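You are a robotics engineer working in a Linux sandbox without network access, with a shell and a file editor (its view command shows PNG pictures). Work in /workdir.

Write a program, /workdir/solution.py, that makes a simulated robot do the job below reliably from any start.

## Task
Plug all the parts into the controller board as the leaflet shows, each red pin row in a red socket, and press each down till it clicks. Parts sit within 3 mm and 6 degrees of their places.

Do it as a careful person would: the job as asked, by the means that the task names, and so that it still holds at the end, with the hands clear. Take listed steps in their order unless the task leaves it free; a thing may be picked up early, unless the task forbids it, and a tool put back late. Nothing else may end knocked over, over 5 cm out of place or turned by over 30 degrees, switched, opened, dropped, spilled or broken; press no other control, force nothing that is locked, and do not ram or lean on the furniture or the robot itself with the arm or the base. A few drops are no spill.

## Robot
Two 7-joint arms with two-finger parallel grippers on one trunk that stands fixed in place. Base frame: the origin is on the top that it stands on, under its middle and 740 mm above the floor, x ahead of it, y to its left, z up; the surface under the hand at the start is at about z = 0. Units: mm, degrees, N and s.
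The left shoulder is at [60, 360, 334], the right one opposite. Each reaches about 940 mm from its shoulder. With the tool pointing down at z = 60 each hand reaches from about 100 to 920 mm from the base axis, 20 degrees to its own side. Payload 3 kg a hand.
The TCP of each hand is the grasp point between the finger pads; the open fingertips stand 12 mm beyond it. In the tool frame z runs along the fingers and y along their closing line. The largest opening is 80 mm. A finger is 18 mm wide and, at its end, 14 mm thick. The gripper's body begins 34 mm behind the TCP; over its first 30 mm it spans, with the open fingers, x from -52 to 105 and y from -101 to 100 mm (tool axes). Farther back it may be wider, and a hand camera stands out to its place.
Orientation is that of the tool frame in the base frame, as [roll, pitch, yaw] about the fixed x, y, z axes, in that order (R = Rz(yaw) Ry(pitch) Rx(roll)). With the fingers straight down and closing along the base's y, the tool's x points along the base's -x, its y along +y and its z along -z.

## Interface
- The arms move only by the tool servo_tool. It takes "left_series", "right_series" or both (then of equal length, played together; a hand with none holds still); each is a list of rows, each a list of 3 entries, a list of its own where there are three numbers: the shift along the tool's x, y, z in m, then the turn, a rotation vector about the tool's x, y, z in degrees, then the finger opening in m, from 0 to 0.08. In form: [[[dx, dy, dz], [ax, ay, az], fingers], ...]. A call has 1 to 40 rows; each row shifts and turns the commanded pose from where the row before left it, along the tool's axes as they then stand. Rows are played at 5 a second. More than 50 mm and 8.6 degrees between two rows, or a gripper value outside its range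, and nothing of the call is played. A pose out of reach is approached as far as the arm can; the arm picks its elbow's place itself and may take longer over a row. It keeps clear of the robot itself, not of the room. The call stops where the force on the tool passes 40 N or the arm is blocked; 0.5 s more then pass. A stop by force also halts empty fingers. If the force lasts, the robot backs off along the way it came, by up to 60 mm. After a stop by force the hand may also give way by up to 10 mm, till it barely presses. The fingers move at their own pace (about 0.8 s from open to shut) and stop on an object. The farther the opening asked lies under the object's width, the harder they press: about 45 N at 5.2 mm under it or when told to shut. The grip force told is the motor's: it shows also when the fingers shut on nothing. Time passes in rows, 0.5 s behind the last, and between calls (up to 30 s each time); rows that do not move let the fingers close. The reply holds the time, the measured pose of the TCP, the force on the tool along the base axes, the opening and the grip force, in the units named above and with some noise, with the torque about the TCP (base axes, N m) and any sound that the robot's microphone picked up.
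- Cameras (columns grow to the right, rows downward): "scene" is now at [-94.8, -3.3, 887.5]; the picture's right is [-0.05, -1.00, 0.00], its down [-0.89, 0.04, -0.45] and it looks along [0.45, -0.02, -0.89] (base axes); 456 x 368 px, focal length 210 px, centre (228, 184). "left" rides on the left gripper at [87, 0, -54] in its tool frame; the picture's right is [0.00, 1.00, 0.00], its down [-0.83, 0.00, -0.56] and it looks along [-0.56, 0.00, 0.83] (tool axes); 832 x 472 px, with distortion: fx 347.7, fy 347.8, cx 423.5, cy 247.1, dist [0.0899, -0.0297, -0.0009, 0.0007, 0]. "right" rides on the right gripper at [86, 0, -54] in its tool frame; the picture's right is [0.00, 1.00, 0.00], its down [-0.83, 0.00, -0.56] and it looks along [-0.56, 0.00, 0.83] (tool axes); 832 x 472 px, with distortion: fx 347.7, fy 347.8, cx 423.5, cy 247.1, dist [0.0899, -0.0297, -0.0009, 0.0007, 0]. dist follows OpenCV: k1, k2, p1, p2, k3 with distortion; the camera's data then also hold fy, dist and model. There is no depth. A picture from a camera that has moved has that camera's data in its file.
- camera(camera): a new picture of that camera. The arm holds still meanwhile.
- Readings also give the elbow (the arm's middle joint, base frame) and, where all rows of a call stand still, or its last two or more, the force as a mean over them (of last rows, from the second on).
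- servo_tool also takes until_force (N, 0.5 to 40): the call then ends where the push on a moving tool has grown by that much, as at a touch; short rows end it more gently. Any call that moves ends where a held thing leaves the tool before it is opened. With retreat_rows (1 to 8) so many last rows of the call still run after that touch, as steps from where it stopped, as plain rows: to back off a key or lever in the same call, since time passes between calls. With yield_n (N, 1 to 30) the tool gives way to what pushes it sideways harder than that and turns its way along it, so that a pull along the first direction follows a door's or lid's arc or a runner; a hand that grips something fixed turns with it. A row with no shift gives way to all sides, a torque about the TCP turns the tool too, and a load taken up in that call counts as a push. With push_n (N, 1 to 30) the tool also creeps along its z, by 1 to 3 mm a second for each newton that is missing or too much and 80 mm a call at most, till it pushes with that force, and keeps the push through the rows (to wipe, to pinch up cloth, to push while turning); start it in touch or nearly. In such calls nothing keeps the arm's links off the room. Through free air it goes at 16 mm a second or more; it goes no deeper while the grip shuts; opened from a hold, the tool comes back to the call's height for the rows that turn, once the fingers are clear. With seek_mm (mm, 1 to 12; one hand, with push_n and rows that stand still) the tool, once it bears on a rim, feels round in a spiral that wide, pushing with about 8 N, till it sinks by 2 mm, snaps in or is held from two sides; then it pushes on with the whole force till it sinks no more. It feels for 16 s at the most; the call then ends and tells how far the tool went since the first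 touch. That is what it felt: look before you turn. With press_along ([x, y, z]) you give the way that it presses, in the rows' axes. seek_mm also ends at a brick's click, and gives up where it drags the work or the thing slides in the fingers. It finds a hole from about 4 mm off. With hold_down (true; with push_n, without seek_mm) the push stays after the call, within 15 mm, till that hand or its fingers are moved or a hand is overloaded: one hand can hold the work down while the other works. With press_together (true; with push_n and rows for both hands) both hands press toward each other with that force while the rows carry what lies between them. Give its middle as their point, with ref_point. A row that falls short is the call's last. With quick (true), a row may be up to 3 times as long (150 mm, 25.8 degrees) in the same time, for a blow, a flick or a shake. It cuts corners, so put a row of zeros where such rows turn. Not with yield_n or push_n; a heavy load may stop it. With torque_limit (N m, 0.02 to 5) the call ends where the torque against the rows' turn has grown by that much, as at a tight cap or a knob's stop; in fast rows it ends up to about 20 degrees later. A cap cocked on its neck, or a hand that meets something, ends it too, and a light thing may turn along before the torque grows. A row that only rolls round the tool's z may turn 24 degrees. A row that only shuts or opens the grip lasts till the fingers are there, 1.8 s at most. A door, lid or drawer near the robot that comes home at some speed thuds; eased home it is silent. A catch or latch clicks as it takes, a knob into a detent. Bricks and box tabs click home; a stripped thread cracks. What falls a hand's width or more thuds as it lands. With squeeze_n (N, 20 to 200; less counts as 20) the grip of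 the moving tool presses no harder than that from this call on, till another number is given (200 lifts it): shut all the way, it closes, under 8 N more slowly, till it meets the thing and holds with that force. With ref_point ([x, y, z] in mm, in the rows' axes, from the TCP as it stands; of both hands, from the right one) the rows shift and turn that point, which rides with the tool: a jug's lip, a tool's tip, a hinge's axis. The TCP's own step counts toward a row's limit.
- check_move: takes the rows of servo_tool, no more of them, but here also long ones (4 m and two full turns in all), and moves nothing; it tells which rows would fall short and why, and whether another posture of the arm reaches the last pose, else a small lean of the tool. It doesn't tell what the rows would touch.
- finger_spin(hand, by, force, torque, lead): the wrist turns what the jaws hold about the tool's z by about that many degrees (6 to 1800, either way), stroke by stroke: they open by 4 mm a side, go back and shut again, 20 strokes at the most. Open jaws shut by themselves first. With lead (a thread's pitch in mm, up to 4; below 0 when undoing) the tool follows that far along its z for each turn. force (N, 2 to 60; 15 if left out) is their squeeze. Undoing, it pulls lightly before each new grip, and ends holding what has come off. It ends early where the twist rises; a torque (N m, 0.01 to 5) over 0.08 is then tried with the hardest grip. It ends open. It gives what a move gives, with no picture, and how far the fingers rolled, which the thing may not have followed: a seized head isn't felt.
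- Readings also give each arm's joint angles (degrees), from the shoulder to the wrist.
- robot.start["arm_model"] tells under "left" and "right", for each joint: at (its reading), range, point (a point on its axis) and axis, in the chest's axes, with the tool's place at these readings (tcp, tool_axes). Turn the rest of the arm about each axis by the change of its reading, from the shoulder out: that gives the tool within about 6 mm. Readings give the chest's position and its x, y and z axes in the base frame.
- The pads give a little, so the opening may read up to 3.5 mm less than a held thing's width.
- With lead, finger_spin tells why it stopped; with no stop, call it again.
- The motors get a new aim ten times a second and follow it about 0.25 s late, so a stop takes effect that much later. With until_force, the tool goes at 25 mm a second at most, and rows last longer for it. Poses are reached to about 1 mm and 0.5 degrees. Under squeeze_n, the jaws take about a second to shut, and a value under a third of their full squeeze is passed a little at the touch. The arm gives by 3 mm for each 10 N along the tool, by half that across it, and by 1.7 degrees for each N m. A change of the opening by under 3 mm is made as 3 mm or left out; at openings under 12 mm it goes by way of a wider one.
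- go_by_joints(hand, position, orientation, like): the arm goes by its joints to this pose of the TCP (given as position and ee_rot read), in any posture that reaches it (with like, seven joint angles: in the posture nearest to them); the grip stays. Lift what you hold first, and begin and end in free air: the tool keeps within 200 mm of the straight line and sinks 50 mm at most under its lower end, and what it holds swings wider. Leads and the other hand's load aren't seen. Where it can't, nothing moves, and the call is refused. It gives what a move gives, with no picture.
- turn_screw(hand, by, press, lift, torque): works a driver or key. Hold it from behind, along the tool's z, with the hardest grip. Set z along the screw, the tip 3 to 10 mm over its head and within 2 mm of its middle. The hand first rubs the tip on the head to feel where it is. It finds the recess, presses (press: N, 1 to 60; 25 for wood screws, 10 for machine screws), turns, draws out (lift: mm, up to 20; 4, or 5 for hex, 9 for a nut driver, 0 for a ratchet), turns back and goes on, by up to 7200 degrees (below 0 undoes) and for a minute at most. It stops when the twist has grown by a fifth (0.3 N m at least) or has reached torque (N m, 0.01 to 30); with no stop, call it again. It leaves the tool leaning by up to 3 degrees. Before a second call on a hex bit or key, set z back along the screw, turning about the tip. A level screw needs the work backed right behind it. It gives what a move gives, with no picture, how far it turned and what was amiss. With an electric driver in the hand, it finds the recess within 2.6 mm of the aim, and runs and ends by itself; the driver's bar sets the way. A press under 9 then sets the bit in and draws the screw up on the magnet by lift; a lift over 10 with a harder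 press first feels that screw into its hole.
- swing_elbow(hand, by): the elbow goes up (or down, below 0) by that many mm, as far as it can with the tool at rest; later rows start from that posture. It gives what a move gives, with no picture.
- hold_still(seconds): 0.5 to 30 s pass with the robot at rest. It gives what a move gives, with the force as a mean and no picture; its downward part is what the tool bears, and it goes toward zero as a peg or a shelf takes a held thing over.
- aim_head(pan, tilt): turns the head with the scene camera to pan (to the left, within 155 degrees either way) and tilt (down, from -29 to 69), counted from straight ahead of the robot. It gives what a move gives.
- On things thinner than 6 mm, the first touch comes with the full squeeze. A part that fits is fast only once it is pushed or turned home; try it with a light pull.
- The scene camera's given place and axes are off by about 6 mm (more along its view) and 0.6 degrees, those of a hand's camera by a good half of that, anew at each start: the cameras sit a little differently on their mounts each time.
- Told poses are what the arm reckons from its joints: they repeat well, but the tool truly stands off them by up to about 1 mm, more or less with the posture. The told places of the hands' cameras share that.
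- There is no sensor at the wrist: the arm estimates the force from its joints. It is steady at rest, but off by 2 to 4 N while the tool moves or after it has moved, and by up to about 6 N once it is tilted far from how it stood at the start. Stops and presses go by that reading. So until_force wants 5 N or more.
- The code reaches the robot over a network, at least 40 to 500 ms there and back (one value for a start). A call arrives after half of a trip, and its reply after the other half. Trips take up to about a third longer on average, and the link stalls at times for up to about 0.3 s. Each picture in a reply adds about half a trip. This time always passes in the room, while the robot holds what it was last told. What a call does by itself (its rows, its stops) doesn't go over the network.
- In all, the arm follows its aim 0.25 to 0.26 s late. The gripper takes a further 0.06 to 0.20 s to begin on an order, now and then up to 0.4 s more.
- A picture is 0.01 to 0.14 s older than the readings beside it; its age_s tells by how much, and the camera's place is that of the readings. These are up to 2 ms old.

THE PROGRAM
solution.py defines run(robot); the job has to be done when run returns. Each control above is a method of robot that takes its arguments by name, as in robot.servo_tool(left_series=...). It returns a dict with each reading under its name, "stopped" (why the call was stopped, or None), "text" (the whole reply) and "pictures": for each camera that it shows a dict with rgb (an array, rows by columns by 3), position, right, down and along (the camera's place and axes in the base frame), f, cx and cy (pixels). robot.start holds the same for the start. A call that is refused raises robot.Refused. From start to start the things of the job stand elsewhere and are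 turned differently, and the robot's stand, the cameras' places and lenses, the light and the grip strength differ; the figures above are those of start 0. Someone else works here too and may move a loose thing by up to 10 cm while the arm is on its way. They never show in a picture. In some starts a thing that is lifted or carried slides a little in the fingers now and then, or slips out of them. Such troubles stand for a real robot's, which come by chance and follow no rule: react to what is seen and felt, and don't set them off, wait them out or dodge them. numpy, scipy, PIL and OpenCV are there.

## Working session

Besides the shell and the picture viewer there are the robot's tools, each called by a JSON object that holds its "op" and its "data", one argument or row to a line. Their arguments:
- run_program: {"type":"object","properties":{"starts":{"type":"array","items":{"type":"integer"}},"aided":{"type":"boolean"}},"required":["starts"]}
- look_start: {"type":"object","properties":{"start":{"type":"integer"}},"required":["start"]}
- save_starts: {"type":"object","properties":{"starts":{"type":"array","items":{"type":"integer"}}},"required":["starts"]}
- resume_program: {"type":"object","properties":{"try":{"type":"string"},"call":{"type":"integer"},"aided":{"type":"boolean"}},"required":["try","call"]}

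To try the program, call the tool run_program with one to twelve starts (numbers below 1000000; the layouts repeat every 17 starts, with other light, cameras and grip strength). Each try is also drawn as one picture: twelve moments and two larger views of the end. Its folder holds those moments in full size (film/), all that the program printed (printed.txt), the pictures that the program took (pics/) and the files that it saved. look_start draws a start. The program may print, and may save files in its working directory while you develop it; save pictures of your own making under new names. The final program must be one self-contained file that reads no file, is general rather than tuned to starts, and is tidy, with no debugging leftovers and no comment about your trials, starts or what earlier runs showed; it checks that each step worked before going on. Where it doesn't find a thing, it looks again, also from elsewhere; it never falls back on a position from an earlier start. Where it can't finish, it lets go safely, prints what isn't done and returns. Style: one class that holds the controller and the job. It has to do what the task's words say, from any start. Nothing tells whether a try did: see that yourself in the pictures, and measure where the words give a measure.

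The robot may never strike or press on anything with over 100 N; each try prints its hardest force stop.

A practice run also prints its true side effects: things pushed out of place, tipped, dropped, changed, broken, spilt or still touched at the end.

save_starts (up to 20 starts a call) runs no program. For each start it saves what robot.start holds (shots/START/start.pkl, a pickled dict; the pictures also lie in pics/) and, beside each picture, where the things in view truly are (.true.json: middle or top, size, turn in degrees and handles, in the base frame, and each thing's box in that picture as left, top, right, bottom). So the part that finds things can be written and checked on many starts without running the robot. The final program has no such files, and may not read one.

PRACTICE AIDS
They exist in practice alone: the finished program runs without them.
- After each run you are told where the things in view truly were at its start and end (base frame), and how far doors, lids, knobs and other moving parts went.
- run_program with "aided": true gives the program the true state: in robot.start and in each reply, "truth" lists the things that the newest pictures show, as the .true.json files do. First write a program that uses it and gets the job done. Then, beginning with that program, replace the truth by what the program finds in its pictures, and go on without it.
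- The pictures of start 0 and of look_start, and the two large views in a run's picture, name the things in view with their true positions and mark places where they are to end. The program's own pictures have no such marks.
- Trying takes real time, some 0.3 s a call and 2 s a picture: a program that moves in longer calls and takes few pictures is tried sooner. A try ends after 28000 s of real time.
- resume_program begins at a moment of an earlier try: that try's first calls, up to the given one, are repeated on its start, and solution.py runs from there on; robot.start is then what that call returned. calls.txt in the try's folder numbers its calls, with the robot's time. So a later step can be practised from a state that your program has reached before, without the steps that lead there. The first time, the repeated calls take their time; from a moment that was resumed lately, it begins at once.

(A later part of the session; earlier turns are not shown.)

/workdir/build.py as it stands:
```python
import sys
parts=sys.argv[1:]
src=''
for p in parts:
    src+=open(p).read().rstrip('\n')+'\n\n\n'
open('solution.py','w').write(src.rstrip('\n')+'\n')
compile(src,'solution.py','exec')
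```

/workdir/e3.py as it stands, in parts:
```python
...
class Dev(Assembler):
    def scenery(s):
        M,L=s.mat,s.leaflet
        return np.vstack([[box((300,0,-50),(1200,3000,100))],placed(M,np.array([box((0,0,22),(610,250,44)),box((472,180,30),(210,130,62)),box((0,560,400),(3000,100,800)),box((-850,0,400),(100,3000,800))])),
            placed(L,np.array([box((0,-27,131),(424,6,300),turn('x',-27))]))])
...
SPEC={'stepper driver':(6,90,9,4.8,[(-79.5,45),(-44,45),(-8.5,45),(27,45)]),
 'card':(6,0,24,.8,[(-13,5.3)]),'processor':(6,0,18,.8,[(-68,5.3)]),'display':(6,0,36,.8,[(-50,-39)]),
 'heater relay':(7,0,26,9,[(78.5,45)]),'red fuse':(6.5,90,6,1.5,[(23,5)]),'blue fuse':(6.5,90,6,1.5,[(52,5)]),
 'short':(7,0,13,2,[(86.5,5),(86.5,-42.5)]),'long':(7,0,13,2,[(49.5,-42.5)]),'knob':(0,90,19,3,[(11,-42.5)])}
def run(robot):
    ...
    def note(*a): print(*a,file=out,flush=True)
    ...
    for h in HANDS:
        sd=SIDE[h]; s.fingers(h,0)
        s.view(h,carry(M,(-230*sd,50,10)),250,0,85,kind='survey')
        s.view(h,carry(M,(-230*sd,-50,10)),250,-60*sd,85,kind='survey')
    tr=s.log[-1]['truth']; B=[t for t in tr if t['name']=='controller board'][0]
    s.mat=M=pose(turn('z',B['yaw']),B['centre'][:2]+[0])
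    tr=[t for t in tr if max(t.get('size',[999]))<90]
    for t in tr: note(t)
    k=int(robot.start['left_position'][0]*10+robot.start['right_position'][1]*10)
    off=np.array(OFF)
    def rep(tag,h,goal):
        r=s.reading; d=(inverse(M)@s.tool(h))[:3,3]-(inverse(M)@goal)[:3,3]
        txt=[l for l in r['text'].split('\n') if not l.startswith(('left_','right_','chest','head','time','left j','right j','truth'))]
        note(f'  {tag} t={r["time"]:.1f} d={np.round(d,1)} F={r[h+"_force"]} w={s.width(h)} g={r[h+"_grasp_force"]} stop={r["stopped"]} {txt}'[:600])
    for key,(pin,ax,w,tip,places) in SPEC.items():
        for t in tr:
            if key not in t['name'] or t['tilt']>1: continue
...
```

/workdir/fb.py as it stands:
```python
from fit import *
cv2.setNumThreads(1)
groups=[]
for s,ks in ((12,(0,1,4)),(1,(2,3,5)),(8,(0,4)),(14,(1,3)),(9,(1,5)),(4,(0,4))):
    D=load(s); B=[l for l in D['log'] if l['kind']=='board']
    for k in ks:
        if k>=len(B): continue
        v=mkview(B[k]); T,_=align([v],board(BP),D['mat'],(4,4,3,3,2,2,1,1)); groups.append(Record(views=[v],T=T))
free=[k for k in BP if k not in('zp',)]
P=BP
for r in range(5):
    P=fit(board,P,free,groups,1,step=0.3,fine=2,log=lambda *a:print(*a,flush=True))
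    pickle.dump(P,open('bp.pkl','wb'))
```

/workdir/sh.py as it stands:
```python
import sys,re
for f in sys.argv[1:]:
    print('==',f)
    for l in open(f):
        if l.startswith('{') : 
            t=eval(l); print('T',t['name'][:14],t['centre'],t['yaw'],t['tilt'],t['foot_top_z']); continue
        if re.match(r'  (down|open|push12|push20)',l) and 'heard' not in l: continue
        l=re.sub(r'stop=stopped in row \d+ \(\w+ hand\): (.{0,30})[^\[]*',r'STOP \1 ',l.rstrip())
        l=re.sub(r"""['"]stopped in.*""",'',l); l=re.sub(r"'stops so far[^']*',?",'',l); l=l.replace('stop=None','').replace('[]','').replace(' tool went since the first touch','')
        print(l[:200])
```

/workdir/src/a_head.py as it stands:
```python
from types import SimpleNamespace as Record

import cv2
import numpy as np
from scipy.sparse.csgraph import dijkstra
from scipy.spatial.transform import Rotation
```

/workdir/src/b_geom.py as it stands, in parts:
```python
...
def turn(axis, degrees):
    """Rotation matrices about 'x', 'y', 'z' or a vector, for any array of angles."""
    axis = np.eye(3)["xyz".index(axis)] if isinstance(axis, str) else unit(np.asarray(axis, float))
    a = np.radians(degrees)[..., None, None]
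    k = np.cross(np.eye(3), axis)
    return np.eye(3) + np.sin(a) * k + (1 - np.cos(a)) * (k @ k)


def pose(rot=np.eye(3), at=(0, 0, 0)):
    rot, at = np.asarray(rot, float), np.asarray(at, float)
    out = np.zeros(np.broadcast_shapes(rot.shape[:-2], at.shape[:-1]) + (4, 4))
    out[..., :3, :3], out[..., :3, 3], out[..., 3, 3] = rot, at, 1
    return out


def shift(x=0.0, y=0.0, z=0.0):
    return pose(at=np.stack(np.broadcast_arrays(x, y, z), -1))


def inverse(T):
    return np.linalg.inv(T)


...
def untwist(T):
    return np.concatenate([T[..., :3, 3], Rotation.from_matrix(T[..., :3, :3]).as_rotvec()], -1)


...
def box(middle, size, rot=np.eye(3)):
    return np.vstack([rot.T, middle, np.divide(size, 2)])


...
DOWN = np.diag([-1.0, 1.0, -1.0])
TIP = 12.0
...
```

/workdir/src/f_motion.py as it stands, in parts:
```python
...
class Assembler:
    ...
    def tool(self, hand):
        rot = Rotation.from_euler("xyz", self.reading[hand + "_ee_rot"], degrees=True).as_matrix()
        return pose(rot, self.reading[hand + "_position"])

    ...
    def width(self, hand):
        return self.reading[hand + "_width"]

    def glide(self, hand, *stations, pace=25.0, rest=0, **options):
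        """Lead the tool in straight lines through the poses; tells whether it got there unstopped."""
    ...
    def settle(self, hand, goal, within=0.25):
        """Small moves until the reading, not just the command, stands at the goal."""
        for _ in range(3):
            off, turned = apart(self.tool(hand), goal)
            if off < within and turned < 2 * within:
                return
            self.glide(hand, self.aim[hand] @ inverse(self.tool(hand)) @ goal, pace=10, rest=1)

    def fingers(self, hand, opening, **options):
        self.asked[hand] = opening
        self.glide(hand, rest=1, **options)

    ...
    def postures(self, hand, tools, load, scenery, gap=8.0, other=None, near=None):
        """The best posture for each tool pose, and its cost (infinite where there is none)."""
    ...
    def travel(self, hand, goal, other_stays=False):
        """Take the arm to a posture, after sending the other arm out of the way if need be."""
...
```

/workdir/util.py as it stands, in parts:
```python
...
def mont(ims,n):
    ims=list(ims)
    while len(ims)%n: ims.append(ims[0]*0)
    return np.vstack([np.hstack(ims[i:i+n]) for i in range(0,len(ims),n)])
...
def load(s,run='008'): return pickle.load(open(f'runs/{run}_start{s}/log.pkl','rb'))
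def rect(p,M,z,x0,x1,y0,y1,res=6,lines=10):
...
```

View /workdir/pics/m1.png

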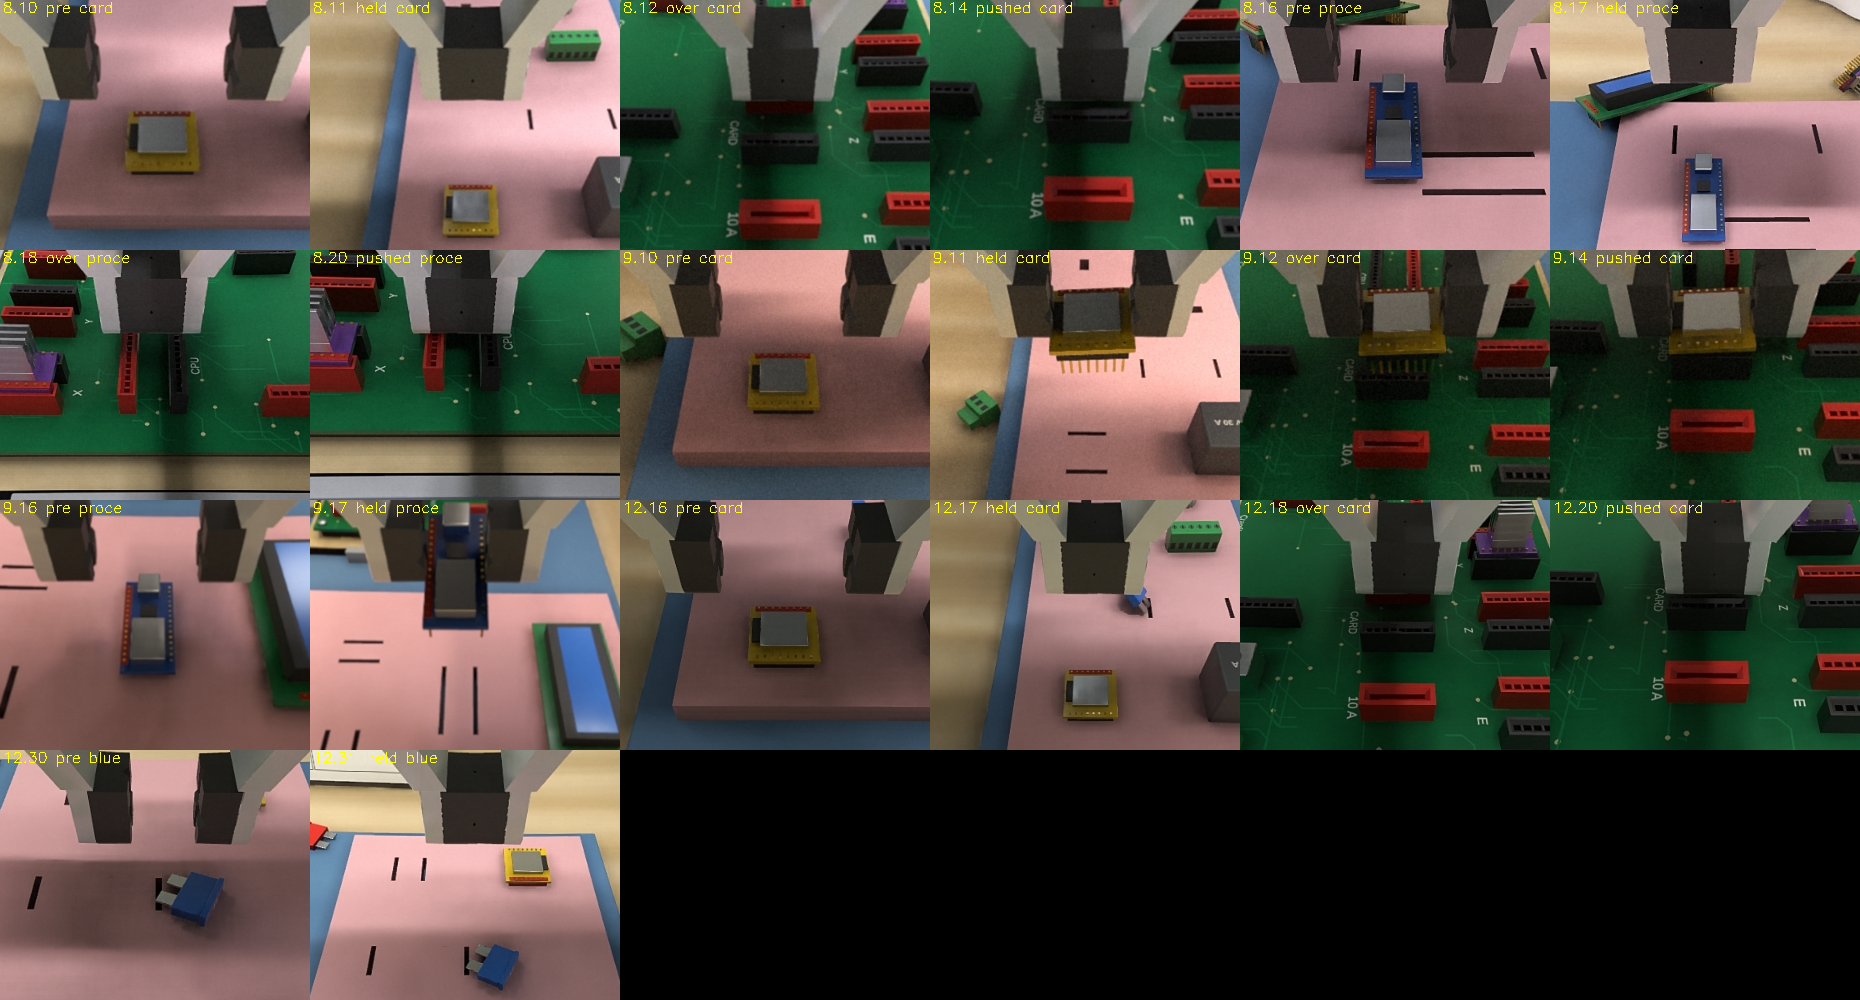

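```bash
cd /workdir; python3 sh.py runs/009_start12/dbg.txt | grep ^T; python3 - <<'E'
from util import *
ims=[]
D=load(12,'009')
for i in (4,5,10,11):
    l=D['log'][i]; im=l['pic']['rgb'][190:440,270:580][::-1,::-1,::-1].copy(); im=cv2.resize(im,(465,375),interpolation=cv2.INTER_CUBIC)
    cv2.putText(im,f'{i} {l["kind"]} {l["name"][:5]}',(2,12),0,.5,(0,255,255)); ims.append(im)
top=np.hstack(ims)
R=[]
for s,i,x0 in ((9,0,-300),(8,1,-300),(9,2,160),(12,2,160)):
    D=load(s,'009'); l=D['log'][i]; R.append(rect(l['pic'],D['mat'],19,x0,x0+140,-125,125,res=3.32,lines=20))
bot=np.hstack(R); w=min(top.shape[1],bot.shape[1])
cv2.imwrite('pics/m1.png',np.vstack([top[:,:w],bot[:,:w]]))
E
```

```text
T stepper driver [453.0, 368.0, 9.0] 59.0 109 [-4.0, 23.0]
T stepper driver [411.0, 240.0, 24.0] -90.0 0 [13.0, 35.0]
T stepper driver [353.0, 295.0, 24.0] 0.0 0 [13.0, 35.0]
T stepper driver [468.0, 205.0, 11.0] -173.0 113 [-5.0, 27.0]
T processor modu [155.0, 282.0, 9.0] -105.0 90 [0.0, 18.0]
T card reader [415.0, -215.0, 19.0] 0.0 0 [13.0, 25.0]
T display module [247.0, 262.0, 22.0] -90.0 0 [13.0, 30.0]
T heater relay [415.0, -150.0, 28.0] -90.0 0 [12.0, 44.0]
T red fuse [448.0, -89.0, 12.0] -105.0 87 [9.0, 16.0]
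T blue fuse [355.0, -182.0, 22.0] -90.0 0 [13.0, 32.0]
T long terminal  [299.0, -153.0, 22.0] -90.0 0 [12.0, 32.0]
T short terminal [299.0, -218.0, 22.0] -90.0 0 [12.0, 32.0]
T short terminal [156.0, -186.0, 7.0] -154.0 90 [0.0, 13.0]
T menu knob [245.0, -152.0, 27.0] -90.0 0 [19.0, 35.0]
```

View /workdir/pics/m1.png

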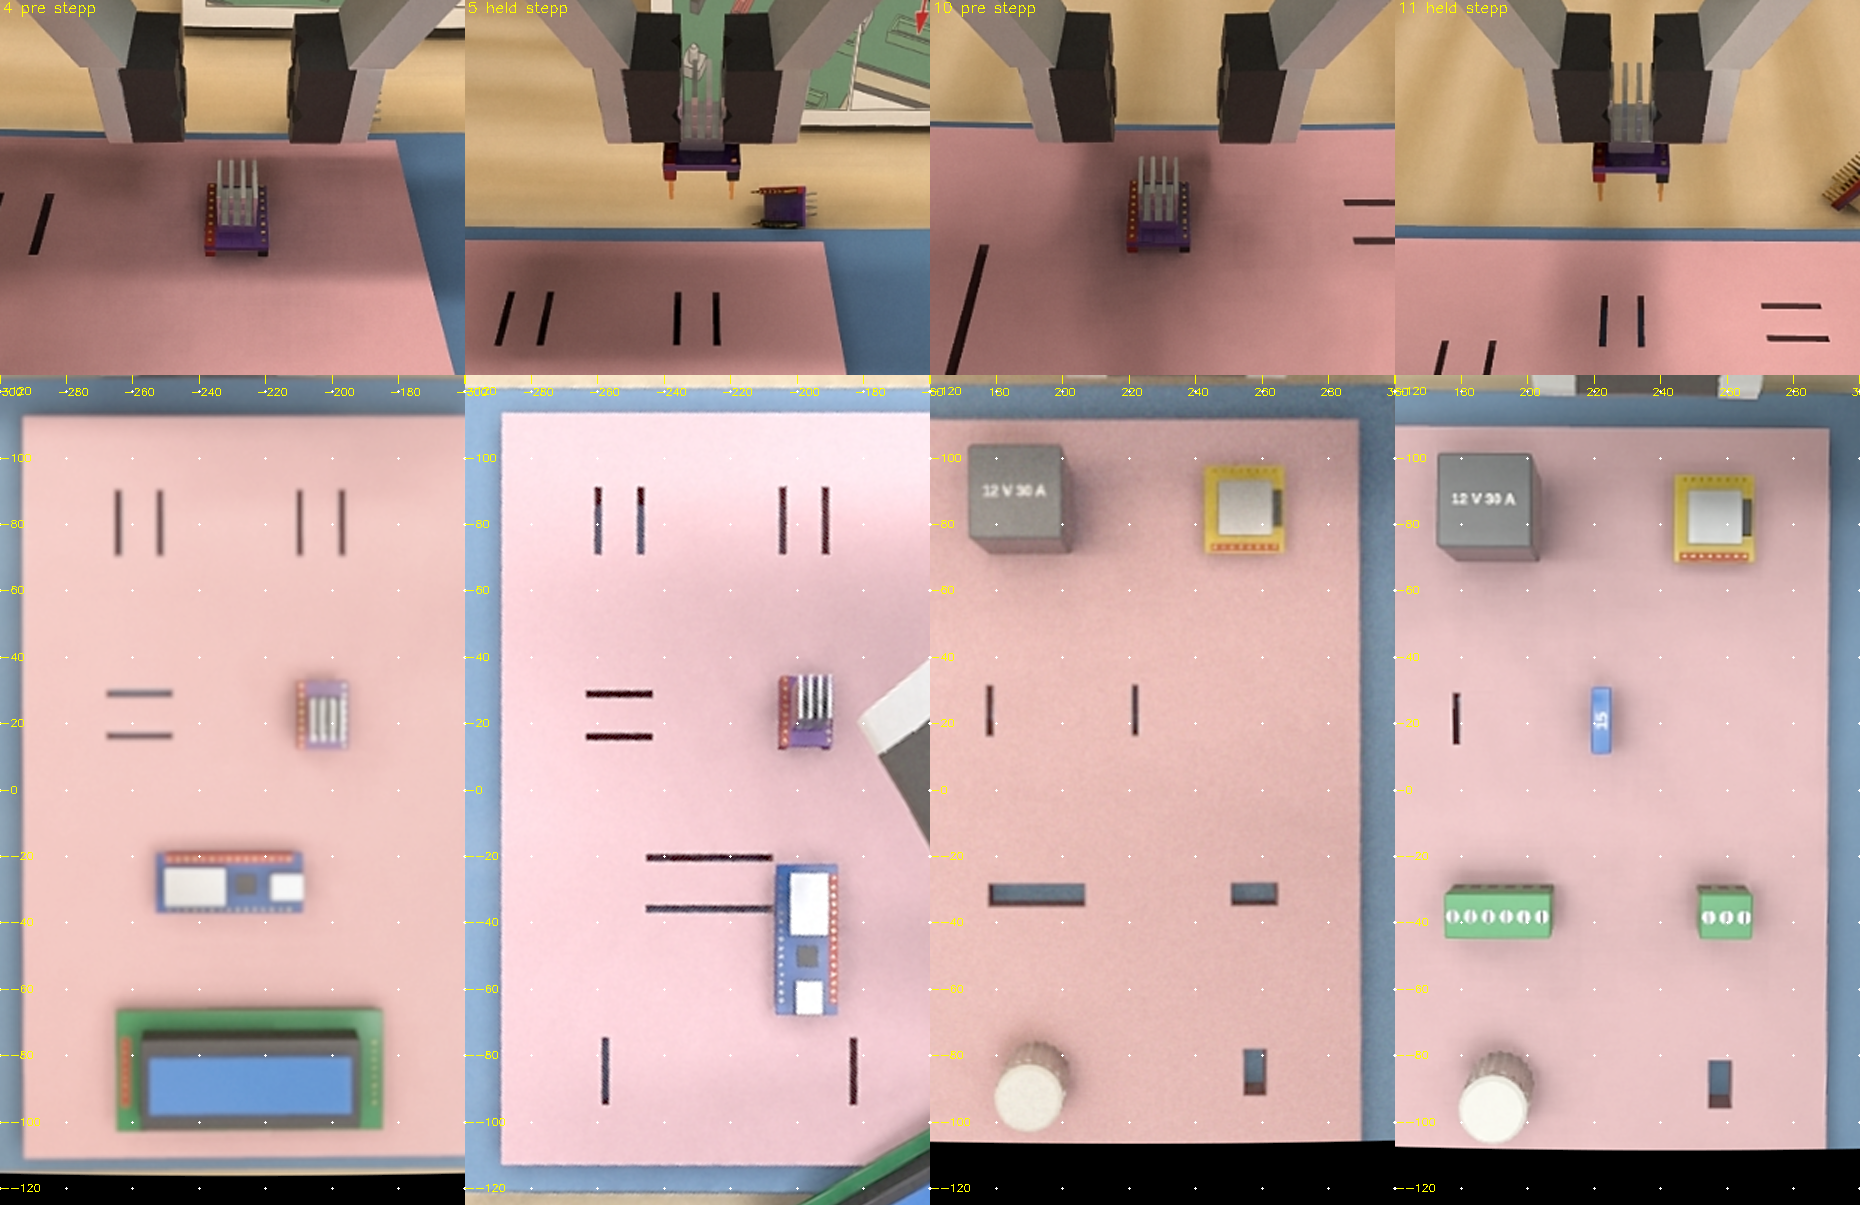

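```bash
cd /workdir; pkill -f fb.py; python3 - <<'E'
e3=open('/workdir/e3.py').read()
head=e3[:e3.index("    k=int(robot.start")]
open('/workdir/e4.py','w').write(head+'''
    def st(h,goal):
        r=s.reading; d=(inverse(goal)@s.tool(h)); w=np.degrees(untwist(d)[3:]); F=goal[:3,:3].T@(np.array(r.get(h+'_mean force') or r[h+'_force'])-F0)
        return f'[{d[0,3]:.1f} {d[1,3]:.1f} {-d[2,3]:.1f} F {F[0]:.0f} {F[1]:.0f} {-F[2]:.0f}]'
    todo=[t for t in tr if t['tilt']<1 and (abs(t['yaw']+90)>20) and t['name'][:4] in('card','step','proc')]
    for t in todo:
        key=[k for k in SPEC if k in t['name']][0]; pin,ax,w,tip,places=SPEC[key]
        h='left' if t['centre'][1]>c[1] else 'right'
        P=pose(turn('z',t['yaw']),t['centre'][:2]+[t['foot_top_z'][0]+pin])
        tests={'card':[(0,24,0,1,200),(0,24,0,0,200),(0,24,0,1,20),(90,26,0,1,200),(0,24,1,0,200),(0,24,-1,0,200)],
               'step':[(90,9,0,1,200),(90,9,0,0,200),(90,9,1.5,0,200),(90,9,-1.5,0,200),(0,12,0,1,200)],'proc':[(0,18,0,1,200),(90,44,0,1,200)]}[t['name'][:4]]
        for ax,w,dy,relax,sq in tests:
            G=np.array([pose(turn('z',ax+a)@DOWN,(0,0,tip+TIP)) for a in (0,180)])
            q1,c1=s.postures(h,shift(z=45)@P@G,s.load(h,w+12),s.scenery()); i=np.argmin(c1)
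            if not np.isfinite(c1[i]): continue
            A=P@G[i]@shift(y=dy); s.fingers(h,w+12)
            if not s.travel(h,q1[i]): note('no way'); continue
            s.glide(h,shift(z=10)@A); s.glide(h,A,pace=5); s.settle(h,A); F0=np.array(s.reading[h+'_force'])
            s.fingers(h,0,squeeze_n=sq); line=st(h,A)
            if relax: s.glide(h,s.tool(h),rest=2); line+=st(h,A)
            B=s.aim[h]; line+=' lift '
            for z in (1,2,3.5,5,8):
                s.glide(h,shift(z=z)@B,pace=3); line+=st(h,A)
                if s.reading[h+'_force'][2]-F0[2]<-9: break
            else: z=99
            if z<99:
                line+=' wiggle '
                for dx,dy_ in ((1.5,0),(-1.5,0),(0,1.5),(0,-1.5)):
                    s.glide(h,shift(z=z)@B@shift(dx,dy_),pace=3); line+=st(h,A)
            note(t['name'][:5],ax,dy,relax,sq,'w',s.width(h),line)
            s.glide(h,B,pace=3,until_force=10); s.fingers(h,w+10); s.glide(h,shift(z=45)@A)
    print(s.reading['time'])
''')
E
python3 build.py src/a_head.py src/b_geom.py src/d_vision.py src/f_motion.py e4.py
```

```text
(no output)
```

{"op": "run_program", "data": {
  "starts": [12,8,9],
  "aided": true
}}

```text
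start 12: the program ran to its end; ended at 243 s after 184 calls; force stops 0; side effects: none; picture: runs/010_start12/film.png
truly, at the start (base frame, mm): stepper driver middle [453.0, 368.0, 9.0], turned 59.0 degrees; stepper driver middle [411.0, 240.0, 24.0], turned -90.0 degrees; stepper driver middle [468.0, 205.0, 11.0], turned -173.0 degrees; display module middle [247.0, 262.0, 22.0], turned -90.0 degrees; heater relay middle [415.0, -150.0, 28.0], turned -90.0 degrees; red fuse middle [448.0, -89.0, 12.0], turned -105.0 degrees; controller leaflet middle [618.0, 50.0, 133.0], turned -91.0 degrees; controller board middle [333.0, 40.0, 27.0], turned -90.0 degrees; controller kit board middle [333.0, 40.0, 10.0], turned -90.0 degrees
truly, at the end (base frame, mm): stepper driver middle [453.0, 368.0, 9.0], turned 59.0 degrees; stepper driver middle [411.0, 240.0, 24.0], turned -90.0 degrees; stepper driver middle [355.0, 294.0, 30.0], turned 0.0 degrees; stepper driver middle [468.0, 205.0, 11.0], turned -174.0 degrees; processor module middle [155.0, 282.0, 9.0], turned -105.0 degrees; card reader middle [415.0, -216.0, 19.0], turned 0.0 degrees; display module middle [247.0, 262.0, 21.0], turned -90.0 degrees; heater relay middle [415.0, -150.0, 28.0], turned -90.0 degrees; red fuse middle [448.0, -89.0, 12.0], turned -105.0 degrees; blue fuse middle [355.0, -182.0, 22.0], turned -90.0 degrees; yellow duster middle [513.0, -432.0, 23.0], its own corners [[556.0, -410.0, 1.0], [473.0, -333.0, 1.0], [529.0, -382.0, 31.0], [515.0, -518.0, 1.0]], 21% lying open; controller board middle [333.0, 40.0, 27.0], turned -90.0 degrees; controller kit board middle [333.0, 40.0, 10.0], turned -90.0 degrees; controller leaflet middle [618.0, 50.0, 133.0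], turned -91.0 degrees
other posture [  8.   4.  14. 138.  10.  66.  15.] [ 15.7   3.4   5.7 138.5  11.   65.8  14.6]
242.8

start 8: the program ran to its end; ended at 190 s after 146 calls; force stops 1, the hardest at 40 N; side effects: none; picture: runs/010_start8/film.png
truly, at the start (base frame, mm): stepper driver middle [452.0, 6.0, 17.0], turned 43.0 degrees; processor module middle [286.0, 190.0, 21.0], turned 180.0 degrees; display module middle [207.0, 160.0, 16.0], turned 123.0 degrees; heater relay middle [415.0, -200.0, 28.0], turned -90.0 degrees; long terminal plug middle [299.0, -203.0, 22.0], turned -90.0 degrees; controller leaflet middle [614.0, 3.0, 133.0], turned -91.0 degrees; controller board middle [333.0, -10.0, 27.0], turned -90.0 degrees; controller kit board middle [333.0, -10.0, 10.0], turned -90.0 degrees; yellow duster middle [513.0, -482.0, 23.0], its own corners [[556.0, -460.0, 1.0], [473.0, -383.0, 1.0], [529.0, -432.0, 31.0], [515.0, -568.0, 1.0]], 21% lying open
truly, at the end (base frame, mm): stepper driver middle [184.0, 290.0, 7.0], turned 44.0 degrees; stepper driver middle [353.0, 338.0, 7.0], turned 121.0 degrees; stepper driver middle [353.0, 190.0, 24.0], turned -90.0 degrees; processor module middle [286.0, 190.0, 23.0], turned 180.0 degrees; card reader middle [415.0, -265.0, 22.0], turned 0.0 degrees; display module middle [207.0, 160.0, 16.0], turned 123.0 degrees; heater relay middle [415.0, -200.0, 28.0], turned -90.0 degrees; red fuse middle [449.0, -150.0, 12.0], turned -88.0 degrees; blue fuse middle [340.0, -152.0, 12.0], turned -112.0 degrees; long terminal plug middle [299.0, -203.0, 22.0], turned -90.0 degrees; controller board middle [333.0, -10.0, 27.0], turned -90.0 degrees; controller kit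 board middle [333.0, -10.0, 10.0], turned -90.0 degrees; yellow duster middle [513.0, -482.0, 23.0], its own corners [[556.0, -460.0, 1.0], [473.0, -383.0, 1.0], [529.0, -432.0, 31.0], [515.0, -568.0, 1.0]], 21% lying open; controller leaflet middle [614.0, 3.0, 133.0], turned -91.0 degrees
other posture [ 29.   2. -14. 141.   9.  66.  10.] [ 13.9   1.5   1.7 140.9   8.1  66.   10.6]
189.7

start 9: the program ran to its end; ended at 135 s after 104 calls; force stops 0; side effects: none; picture: runs/010_start9/film.png
truly, at the start (base frame, mm): stepper driver middle [388.0, 476.0, 7.0], turned 54.0 degrees; stepper driver middle [439.0, 261.0, 17.0], turned 170.0 degrees; stepper driver middle [353.0, 340.0, 24.0], turned -90.0 degrees; processor module middle [303.0, 368.0, 20.0], turned -90.0 degrees; display module middle [247.0, 362.0, 22.0], turned -90.0 degrees; heater relay middle [415.0, -50.0, 28.0], turned -90.0 degrees; red fuse middle [429.0, 156.0, 12.0], turned 35.0 degrees; blue fuse middle [480.0, 0.0, 2.0], turned 29.0 degrees; controller leaflet middle [632.0, 134.0, 133.0], turned -89.0 degrees; controller board middle [333.0, 140.0, 27.0], turned -90.0 degrees; controller kit board middle [333.0, 140.0, 10.0], turned -90.0 degrees
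truly, at the end (base frame, mm): stepper driver middle [388.0, 476.0, 7.0], turned 54.0 degrees; stepper driver middle [191.0, 461.0, 9.0], turned 154.0 degrees; stepper driver middle [353.0, 340.0, 24.0], turned -90.0 degrees; processor module middle [303.0, 368.0, 20.0], turned -90.0 degrees; card reader middle [415.0, -115.0, 19.0], turned 0.0 degrees; display module middle [247.0, 362.0, 22.0], turned -90.0 degrees; heater relay middle [415.0, -50.0, 28.0], turned -90.0 degrees; blue fuse middle [480.0, 0.0, 2.0], turned 29.0 degrees; short terminal plug middle [375.0, -180.0, 7.0], turned -135.0 degrees; yellow duster middle [513.0, -332.0, 23.0], its own corners [[556.0, -310.0, 1.0], [474.0, -233.0, 1.0], [529.0, -282.0, 31.0], [515.0, -418.0, 1.0]], 21% lying open; controller board middle [333.0, 140.0, 27.0], turned -90.0 degrees; controller kit board middle [333.0, 140.0, 10.0], turned -90.0 degrees; controller leaflet middle [632.0, 134.0, 133.0], turned -89.0 degrees
134.8
```

```bash
cd /workdir; for s in 12 8 9; do echo == $s; grep -v "^{" runs/010_start$s/dbg.txt; done
```

```text
== 12
stepp 90 0 1 200 w 8.0 [-0.2 0.3 -0.0 F -0 2 2][-0.2 0.3 -0.0 F -0 0 0] lift [-0.2 0.4 -0.0 F -1 -1 -3][-0.2 0.4 -0.0 F -0 -0 -6][-0.2 0.4 0.1 F -1 -1 -10] wiggle [-0.2 0.4 0.1 F -4 -1 -11][-0.2 0.4 0.1 F 2 -1 -11][-0.2 0.4 0.1 F -1 -4 -12][-0.8 -0.3 3.2 F -0 2 -1]
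stepp 90 0 0 200 w 8.0 [0.1 0.0 0.4 F 0 -0 -0] lift [-0.2 0.1 1.4 F 1 -0 0][0.1 0.1 2.3 F 2 -0 -0][0.0 0.0 3.4 F 2 -0 -0][0.3 0.3 5.0 F 2 0 -0][-0.1 0.2 7.7 F 2 0 -0]
stepp 90 1.5 0 200 w 8.1 [-0.1 -0.4 0.7 F 1 -1 1] lift [-0.1 -0.4 1.5 F 1 -1 -0][0.0 -0.5 2.6 F 1 -1 -1][0.1 -0.5 3.3 F 2 -1 -1][0.2 -0.4 4.9 F 2 -0 -1][0.0 -0.3 7.8 F 2 0 -2]
stepp 90 -1.5 0 200 w 14.4 [0.1 -0.1 -0.0 F 0 -0 -0] lift [-0.1 -0.1 0.9 F -0 0 -1][-0.1 0.0 1.8 F 0 0 -1][-0.3 -0.2 3.6 F -0 -0 -1][-0.1 -0.3 5.2 F 0 0 -1][-0.3 -0.2 7.8 F 0 0 -1]
stepp 0 0 1 200 w 19.6 [0.1 0.5 -0.1 F -0 -0 -0][0.1 0.4 -0.1 F -0 -0 -0] lift [0.0 0.5 0.9 F -0 -0 -1][-0.1 0.3 1.9 F -1 -1 -0][-0.2 0.6 3.4 F -1 -1 -0][-0.2 0.6 5.4 F -0 -2 -1][-0.1 0.3 7.9 F -0 -1 -1]
card  0 0 1 200 w 22.7 [-0.1 0.1 -0.1 F -0 -2 1][-0.1 0.1 -0.1 F -1 -1 0] lift [-0.1 0.1 -0.1 F -2 0 -4][-0.1 0.1 -0.0 F -2 0 -7][-0.1 0.1 -0.0 F -2 0 -10] wiggle [-0.1 0.1 0.1 F -2 0 -8][-0.9 0.3 4.5 F 1 2 1][-0.9 0.7 4.6 F -0 -1 0][-0.2 -0.9 4.6 F -0 2 0]
card  0 0 0 200 w 22.7 [0.0 0.0 0.1 F 0 0 0] lift [-0.2 0.0 1.3 F -0 -0 -0][-0.2 0.0 2.2 F 0 -0 -1][0.1 0.1 3.4 F -0 0 -0][0.1 0.3 4.9 F 0 -1 -0][0.0 0.4 8.5 F 1 -1 0]
card  0 0 1 20 w 23.1 [-0.1 0.2 -0.4 F 0 2 -0][-0.1 0.2 -0.4 F -0 0 -0] lift [-0.1 0.2 -0.3 F -1 0 -4][-0.1 0.2 -0.2 F -2 0 -8][-0.2 0.1 3.1 F 1 -2 -2][-0.3 0.4 4.5 F 1 -1 -1][-0.3 0.5 8.3 F -0 -0 -1]
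card  90 0 1 200 w 24.8 [-0.1 0.1 -0.3 F 0 -0 -0][-0.1 0.1 -0.3 F 0 -0 -0] lift [-0.1 -0.1 0.8 F 1 -0 -1][-0.1 -0.1 1.7 F 1 -1 -0][-0.2 0.1 3.1 F 0 -1 0][-0.1 0.1 4.7 F -0 -0 -0][-0.1 0.2 7.3 F -1 -1 -1]
card  0 1 0 200 w 22.7 [-0.1 -0.1 -0.1 F 0 -0 0] lift [-0.2 -0.2 0.8 F 0 -1 -0][-0.1 -0.2 1.7 F 1 -0 -0][-0.1 -0.1 3.6 F 1 -0 0][-0.2 -0.3 5.0 F 1 -0 1][0.0 -0.3 8.2 F 0 0 -1]
card  0 -1 0 200 w 22.7 [0.1 -0.1 -0.2 F 0 -0 0] lift [0.0 0.2 0.9 F 0 -0 1][-0.1 0.0 1.7 F 1 -1 1][0.1 0.2 3.1 F 0 -0 2][0.0 -0.1 5.0 F 0 -0 1][0.0 -0.1 7.8 F -0 -1 1]
== 8
proce 0 0 1 200 w 17.1 [0.0 0.0 -0.5 F 0 3 1][0.0 0.0 -0.5 F 1 2 1] lift [0.0 0.0 -0.4 F 0 2 -3][0.0 0.0 -0.3 F -1 2 -7][0.0 0.0 -0.1 F -1 2 -11] wiggle [0.1 0.0 -0.0 F -4 3 -11][0.1 0.1 0.3 F 3 1 -12][0.1 0.1 0.5 F -1 -1 -12][0.1 0.1 0.7 F -1 4 -8]
proce 90 0 1 200 w 43.0 [0.2 -0.3 -0.2 F -0 -0 0][0.2 -0.3 -0.2 F -0 -0 0] lift [0.2 -0.3 -0.2 F 0 0 -3][0.2 -0.3 -0.1 F 0 1 -8][0.2 -0.3 0.1 F 1 1 -12] wiggle [0.2 -0.3 0.7 F -2 2 -12][0.2 -0.3 0.9 F 3 1 -12][0.2 -0.2 1.1 F 2 -2 -12][0.3 -0.5 1.3 F 1 4 -8]
card  0 0 1 200 w 22.8 [0.0 -0.1 0.1 F 0 0 0][0.0 -0.1 0.1 F 0 0 0] lift [0.0 -0.1 0.1 F -0 0 -2][0.1 -0.1 0.1 F -1 0 -7][0.1 -0.1 0.2 F -2 0 -10] wiggle [0.1 -0.1 0.2 F -4 1 -13][0.1 -0.1 0.3 F 2 -0 -9][-0.6 0.7 3.9 F 1 -2 -2][-0.2 -1.0 4.0 F 0 2 -1]
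card  0 0 0 200 w 22.8 [0.2 0.1 -0.3 F -0 -0 0] lift [0.0 0.1 1.3 F 0 0 -0][0.1 0.0 2.3 F 0 0 -1][0.2 0.2 3.6 F -0 -0 -1][0.3 0.3 5.0 F -1 0 -2][0.4 0.3 7.9 F -1 1 -1]
card  0 0 1 20 w 23.1 [-0.9 0.8 -0.1 F 2 -1 6][-0.9 0.8 -0.2 F 2 0 0] lift [-0.9 0.8 0.9 F 2 0 -0][-1.2 0.7 1.7 F 2 1 0][-1.1 1.0 3.2 F 2 0 -0][-0.8 0.9 4.5 F 1 0 -0][-0.6 0.8 7.6 F 2 2 -2]
card  90 0 1 200 w 24.8 [-0.2 0.0 -0.2 F -0 -0 0][-0.2 0.0 -0.2 F -1 -0 0] lift [-0.5 0.0 0.7 F -1 -0 -0][-0.5 0.0 1.6 F 0 0 -0][-0.6 -0.1 3.1 F 1 -0 0][-0.4 0.2 4.9 F 1 -0 1][-0.5 0.3 7.4 F 0 0 1]
card  0 1 0 200 w 22.8 [0.6 0.0 0.8 F 0 -0 0] lift [0.3 0.0 1.8 F -0 -0 0][0.5 -0.1 2.8 F 0 -1 1][0.5 -0.1 3.5 F -1 -0 1][0.7 0.0 5.4 F -1 -0 1][0.7 -0.2 7.6 F 0 1 1]
card  0 -1 0 200 w 22.4 [-0.6 0.1 -0.1 F -0 -0 0] lift [-0.4 0.3 0.9 F 0 0 -1][-0.6 0.0 2.0 F 0 1 0][-0.4 0.0 3.5 F 2 2 1][-0.5 -0.1 5.6 F 1 2 0][-0.4 -0.4 7.9 F 0 1 1]
== 9
card  0 0 1 200 w 22.9 [0.1 0.8 -0.0 F 0 2 0][0.1 0.8 -0.0 F 1 1 0] lift [0.1 0.8 0.1 F -0 2 -3][0.1 0.8 0.1 F -1 2 -6][0.1 0.8 0.1 F -1 2 -9][0.1 0.9 4.5 F -0 0 1][0.1 0.7 7.4 F 0 1 -0]
card  0 0 0 200 w 22.7 [0.3 -0.4 0.2 F -0 0 -0] lift [0.2 -0.3 1.3 F 0 1 -1][0.4 -0.3 1.8 F -0 -0 1][0.5 -0.4 3.4 F -1 1 -0][0.2 -0.3 4.6 F -2 2 -1][0.3 -0.3 8.3 F -1 -0 -1]
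card  0 0 1 20 w 23.1 [0.0 0.2 -0.1 F 0 0 0][0.0 0.2 -0.1 F 1 0 -0] lift [0.2 0.1 0.8 F 0 1 0][0.3 0.1 1.6 F -0 -1 -0][0.4 0.1 2.8 F 0 -2 0][0.6 0.0 4.3 F 0 -1 -0][0.3 0.2 8.2 F 1 -2 0]
card  90 0 1 200 w 25.0 [-0.5 -0.8 0.8 F 0 1 2][-0.5 -0.8 0.8 F 0 1 1] lift [-0.4 -0.9 1.7 F 0 1 -0][-0.4 -0.7 2.8 F 1 2 -0][-0.6 -0.6 4.0 F 0 0 0][-0.2 -0.7 5.4 F -0 1 -1][-0.2 -0.4 7.9 F -0 2 -1]
card  0 1 0 200 w 22.5 [0.2 0.4 0.1 F -0 2 0] lift [0.2 0.4 1.3 F -0 2 0][0.2 0.6 2.1 F 0 1 0][0.2 0.0 3.5 F -0 2 -0][0.2 0.1 5.0 F 1 1 1][0.0 0.0 8.0 F 1 2 1]
card  0 -1 0 200 w 22.5 [0.0 0.6 -0.1 F -0 -0 -1] lift [0.0 0.7 1.0 F -1 1 -1][0.0 0.5 1.7 F -0 -1 -0][0.0 0.6 3.5 F -0 0 -0][0.0 0.5 5.0 F -0 -1 -1][-0.1 0.4 7.5 F 0 0 -1]
```

```bash
cd /workdir
python3 - <<'E'
from util import *
ims=[]
for s,sel in ((1,None),(12,None)):
    D=load(s,'009')
    print(s,[(i,l['kind'],l.get('name','')[:5]) for i,l in enumerate(D['log']) if l['kind'] in('after','pushed','over')])
D=load(1,'009'); E=load(12,'009')
def crop(l,box=(170,472,170,680),z=1.8):
    im=l['pic']['rgb'][box[0]:box[1],box[2]:box[3]][::-1,::-1,::-1]; im=(255*(im/255.)**.6).astype(np.uint8)
    return cv2.resize(im,None,fx=z,fy=z,interpolation=cv2.INTER_CUBIC)
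L=[l for l in D['log'] if l['kind']=='pushed']+[l for l in E['log'] if l['kind']=='over']
cv2.imwrite('pics/m1.png',mont([crop(L[1]),crop(L[2]),crop(L[-1]),crop(L[-2])],2))
E
```

```text
1 [(6, 'over', 'stepp'), (8, 'pushed', 'stepp'), (9, 'after', 'stepp'), (16, 'over', 'heate'), (18, 'pushed', 'heate'), (19, 'after', 'heate'), (22, 'over', 'long '), (24, 'pushed', 'long '), (25, 'after', 'long '), (28, 'over', 'menu '), (30, 'pushed', 'menu '), (31, 'after', 'menu ')]
12 [(6, 'over', 'stepp'), (8, 'pushed', 'stepp'), (9, 'after', 'stepp'), (12, 'over', 'stepp'), (14, 'pushed', 'stepp'), (15, 'after', 'stepp'), (18, 'over', 'card '), (20, 'pushed', 'card '), (21, 'after', 'card '), (26, 'over', 'heate'), (28, 'pushed', 'heate'), (29, 'after', 'heate'), (32, 'over', 'blue '), (34, 'pushed', 'blue '), (35, 'after', 'blue '), (40, 'over', 'long '), (42, 'pushed', 'long '), (43, 'after', 'long '), (46, 'over', 'menu '), (48, 'pushed', 'menu '), (49, 'after', 'menu ')]
```

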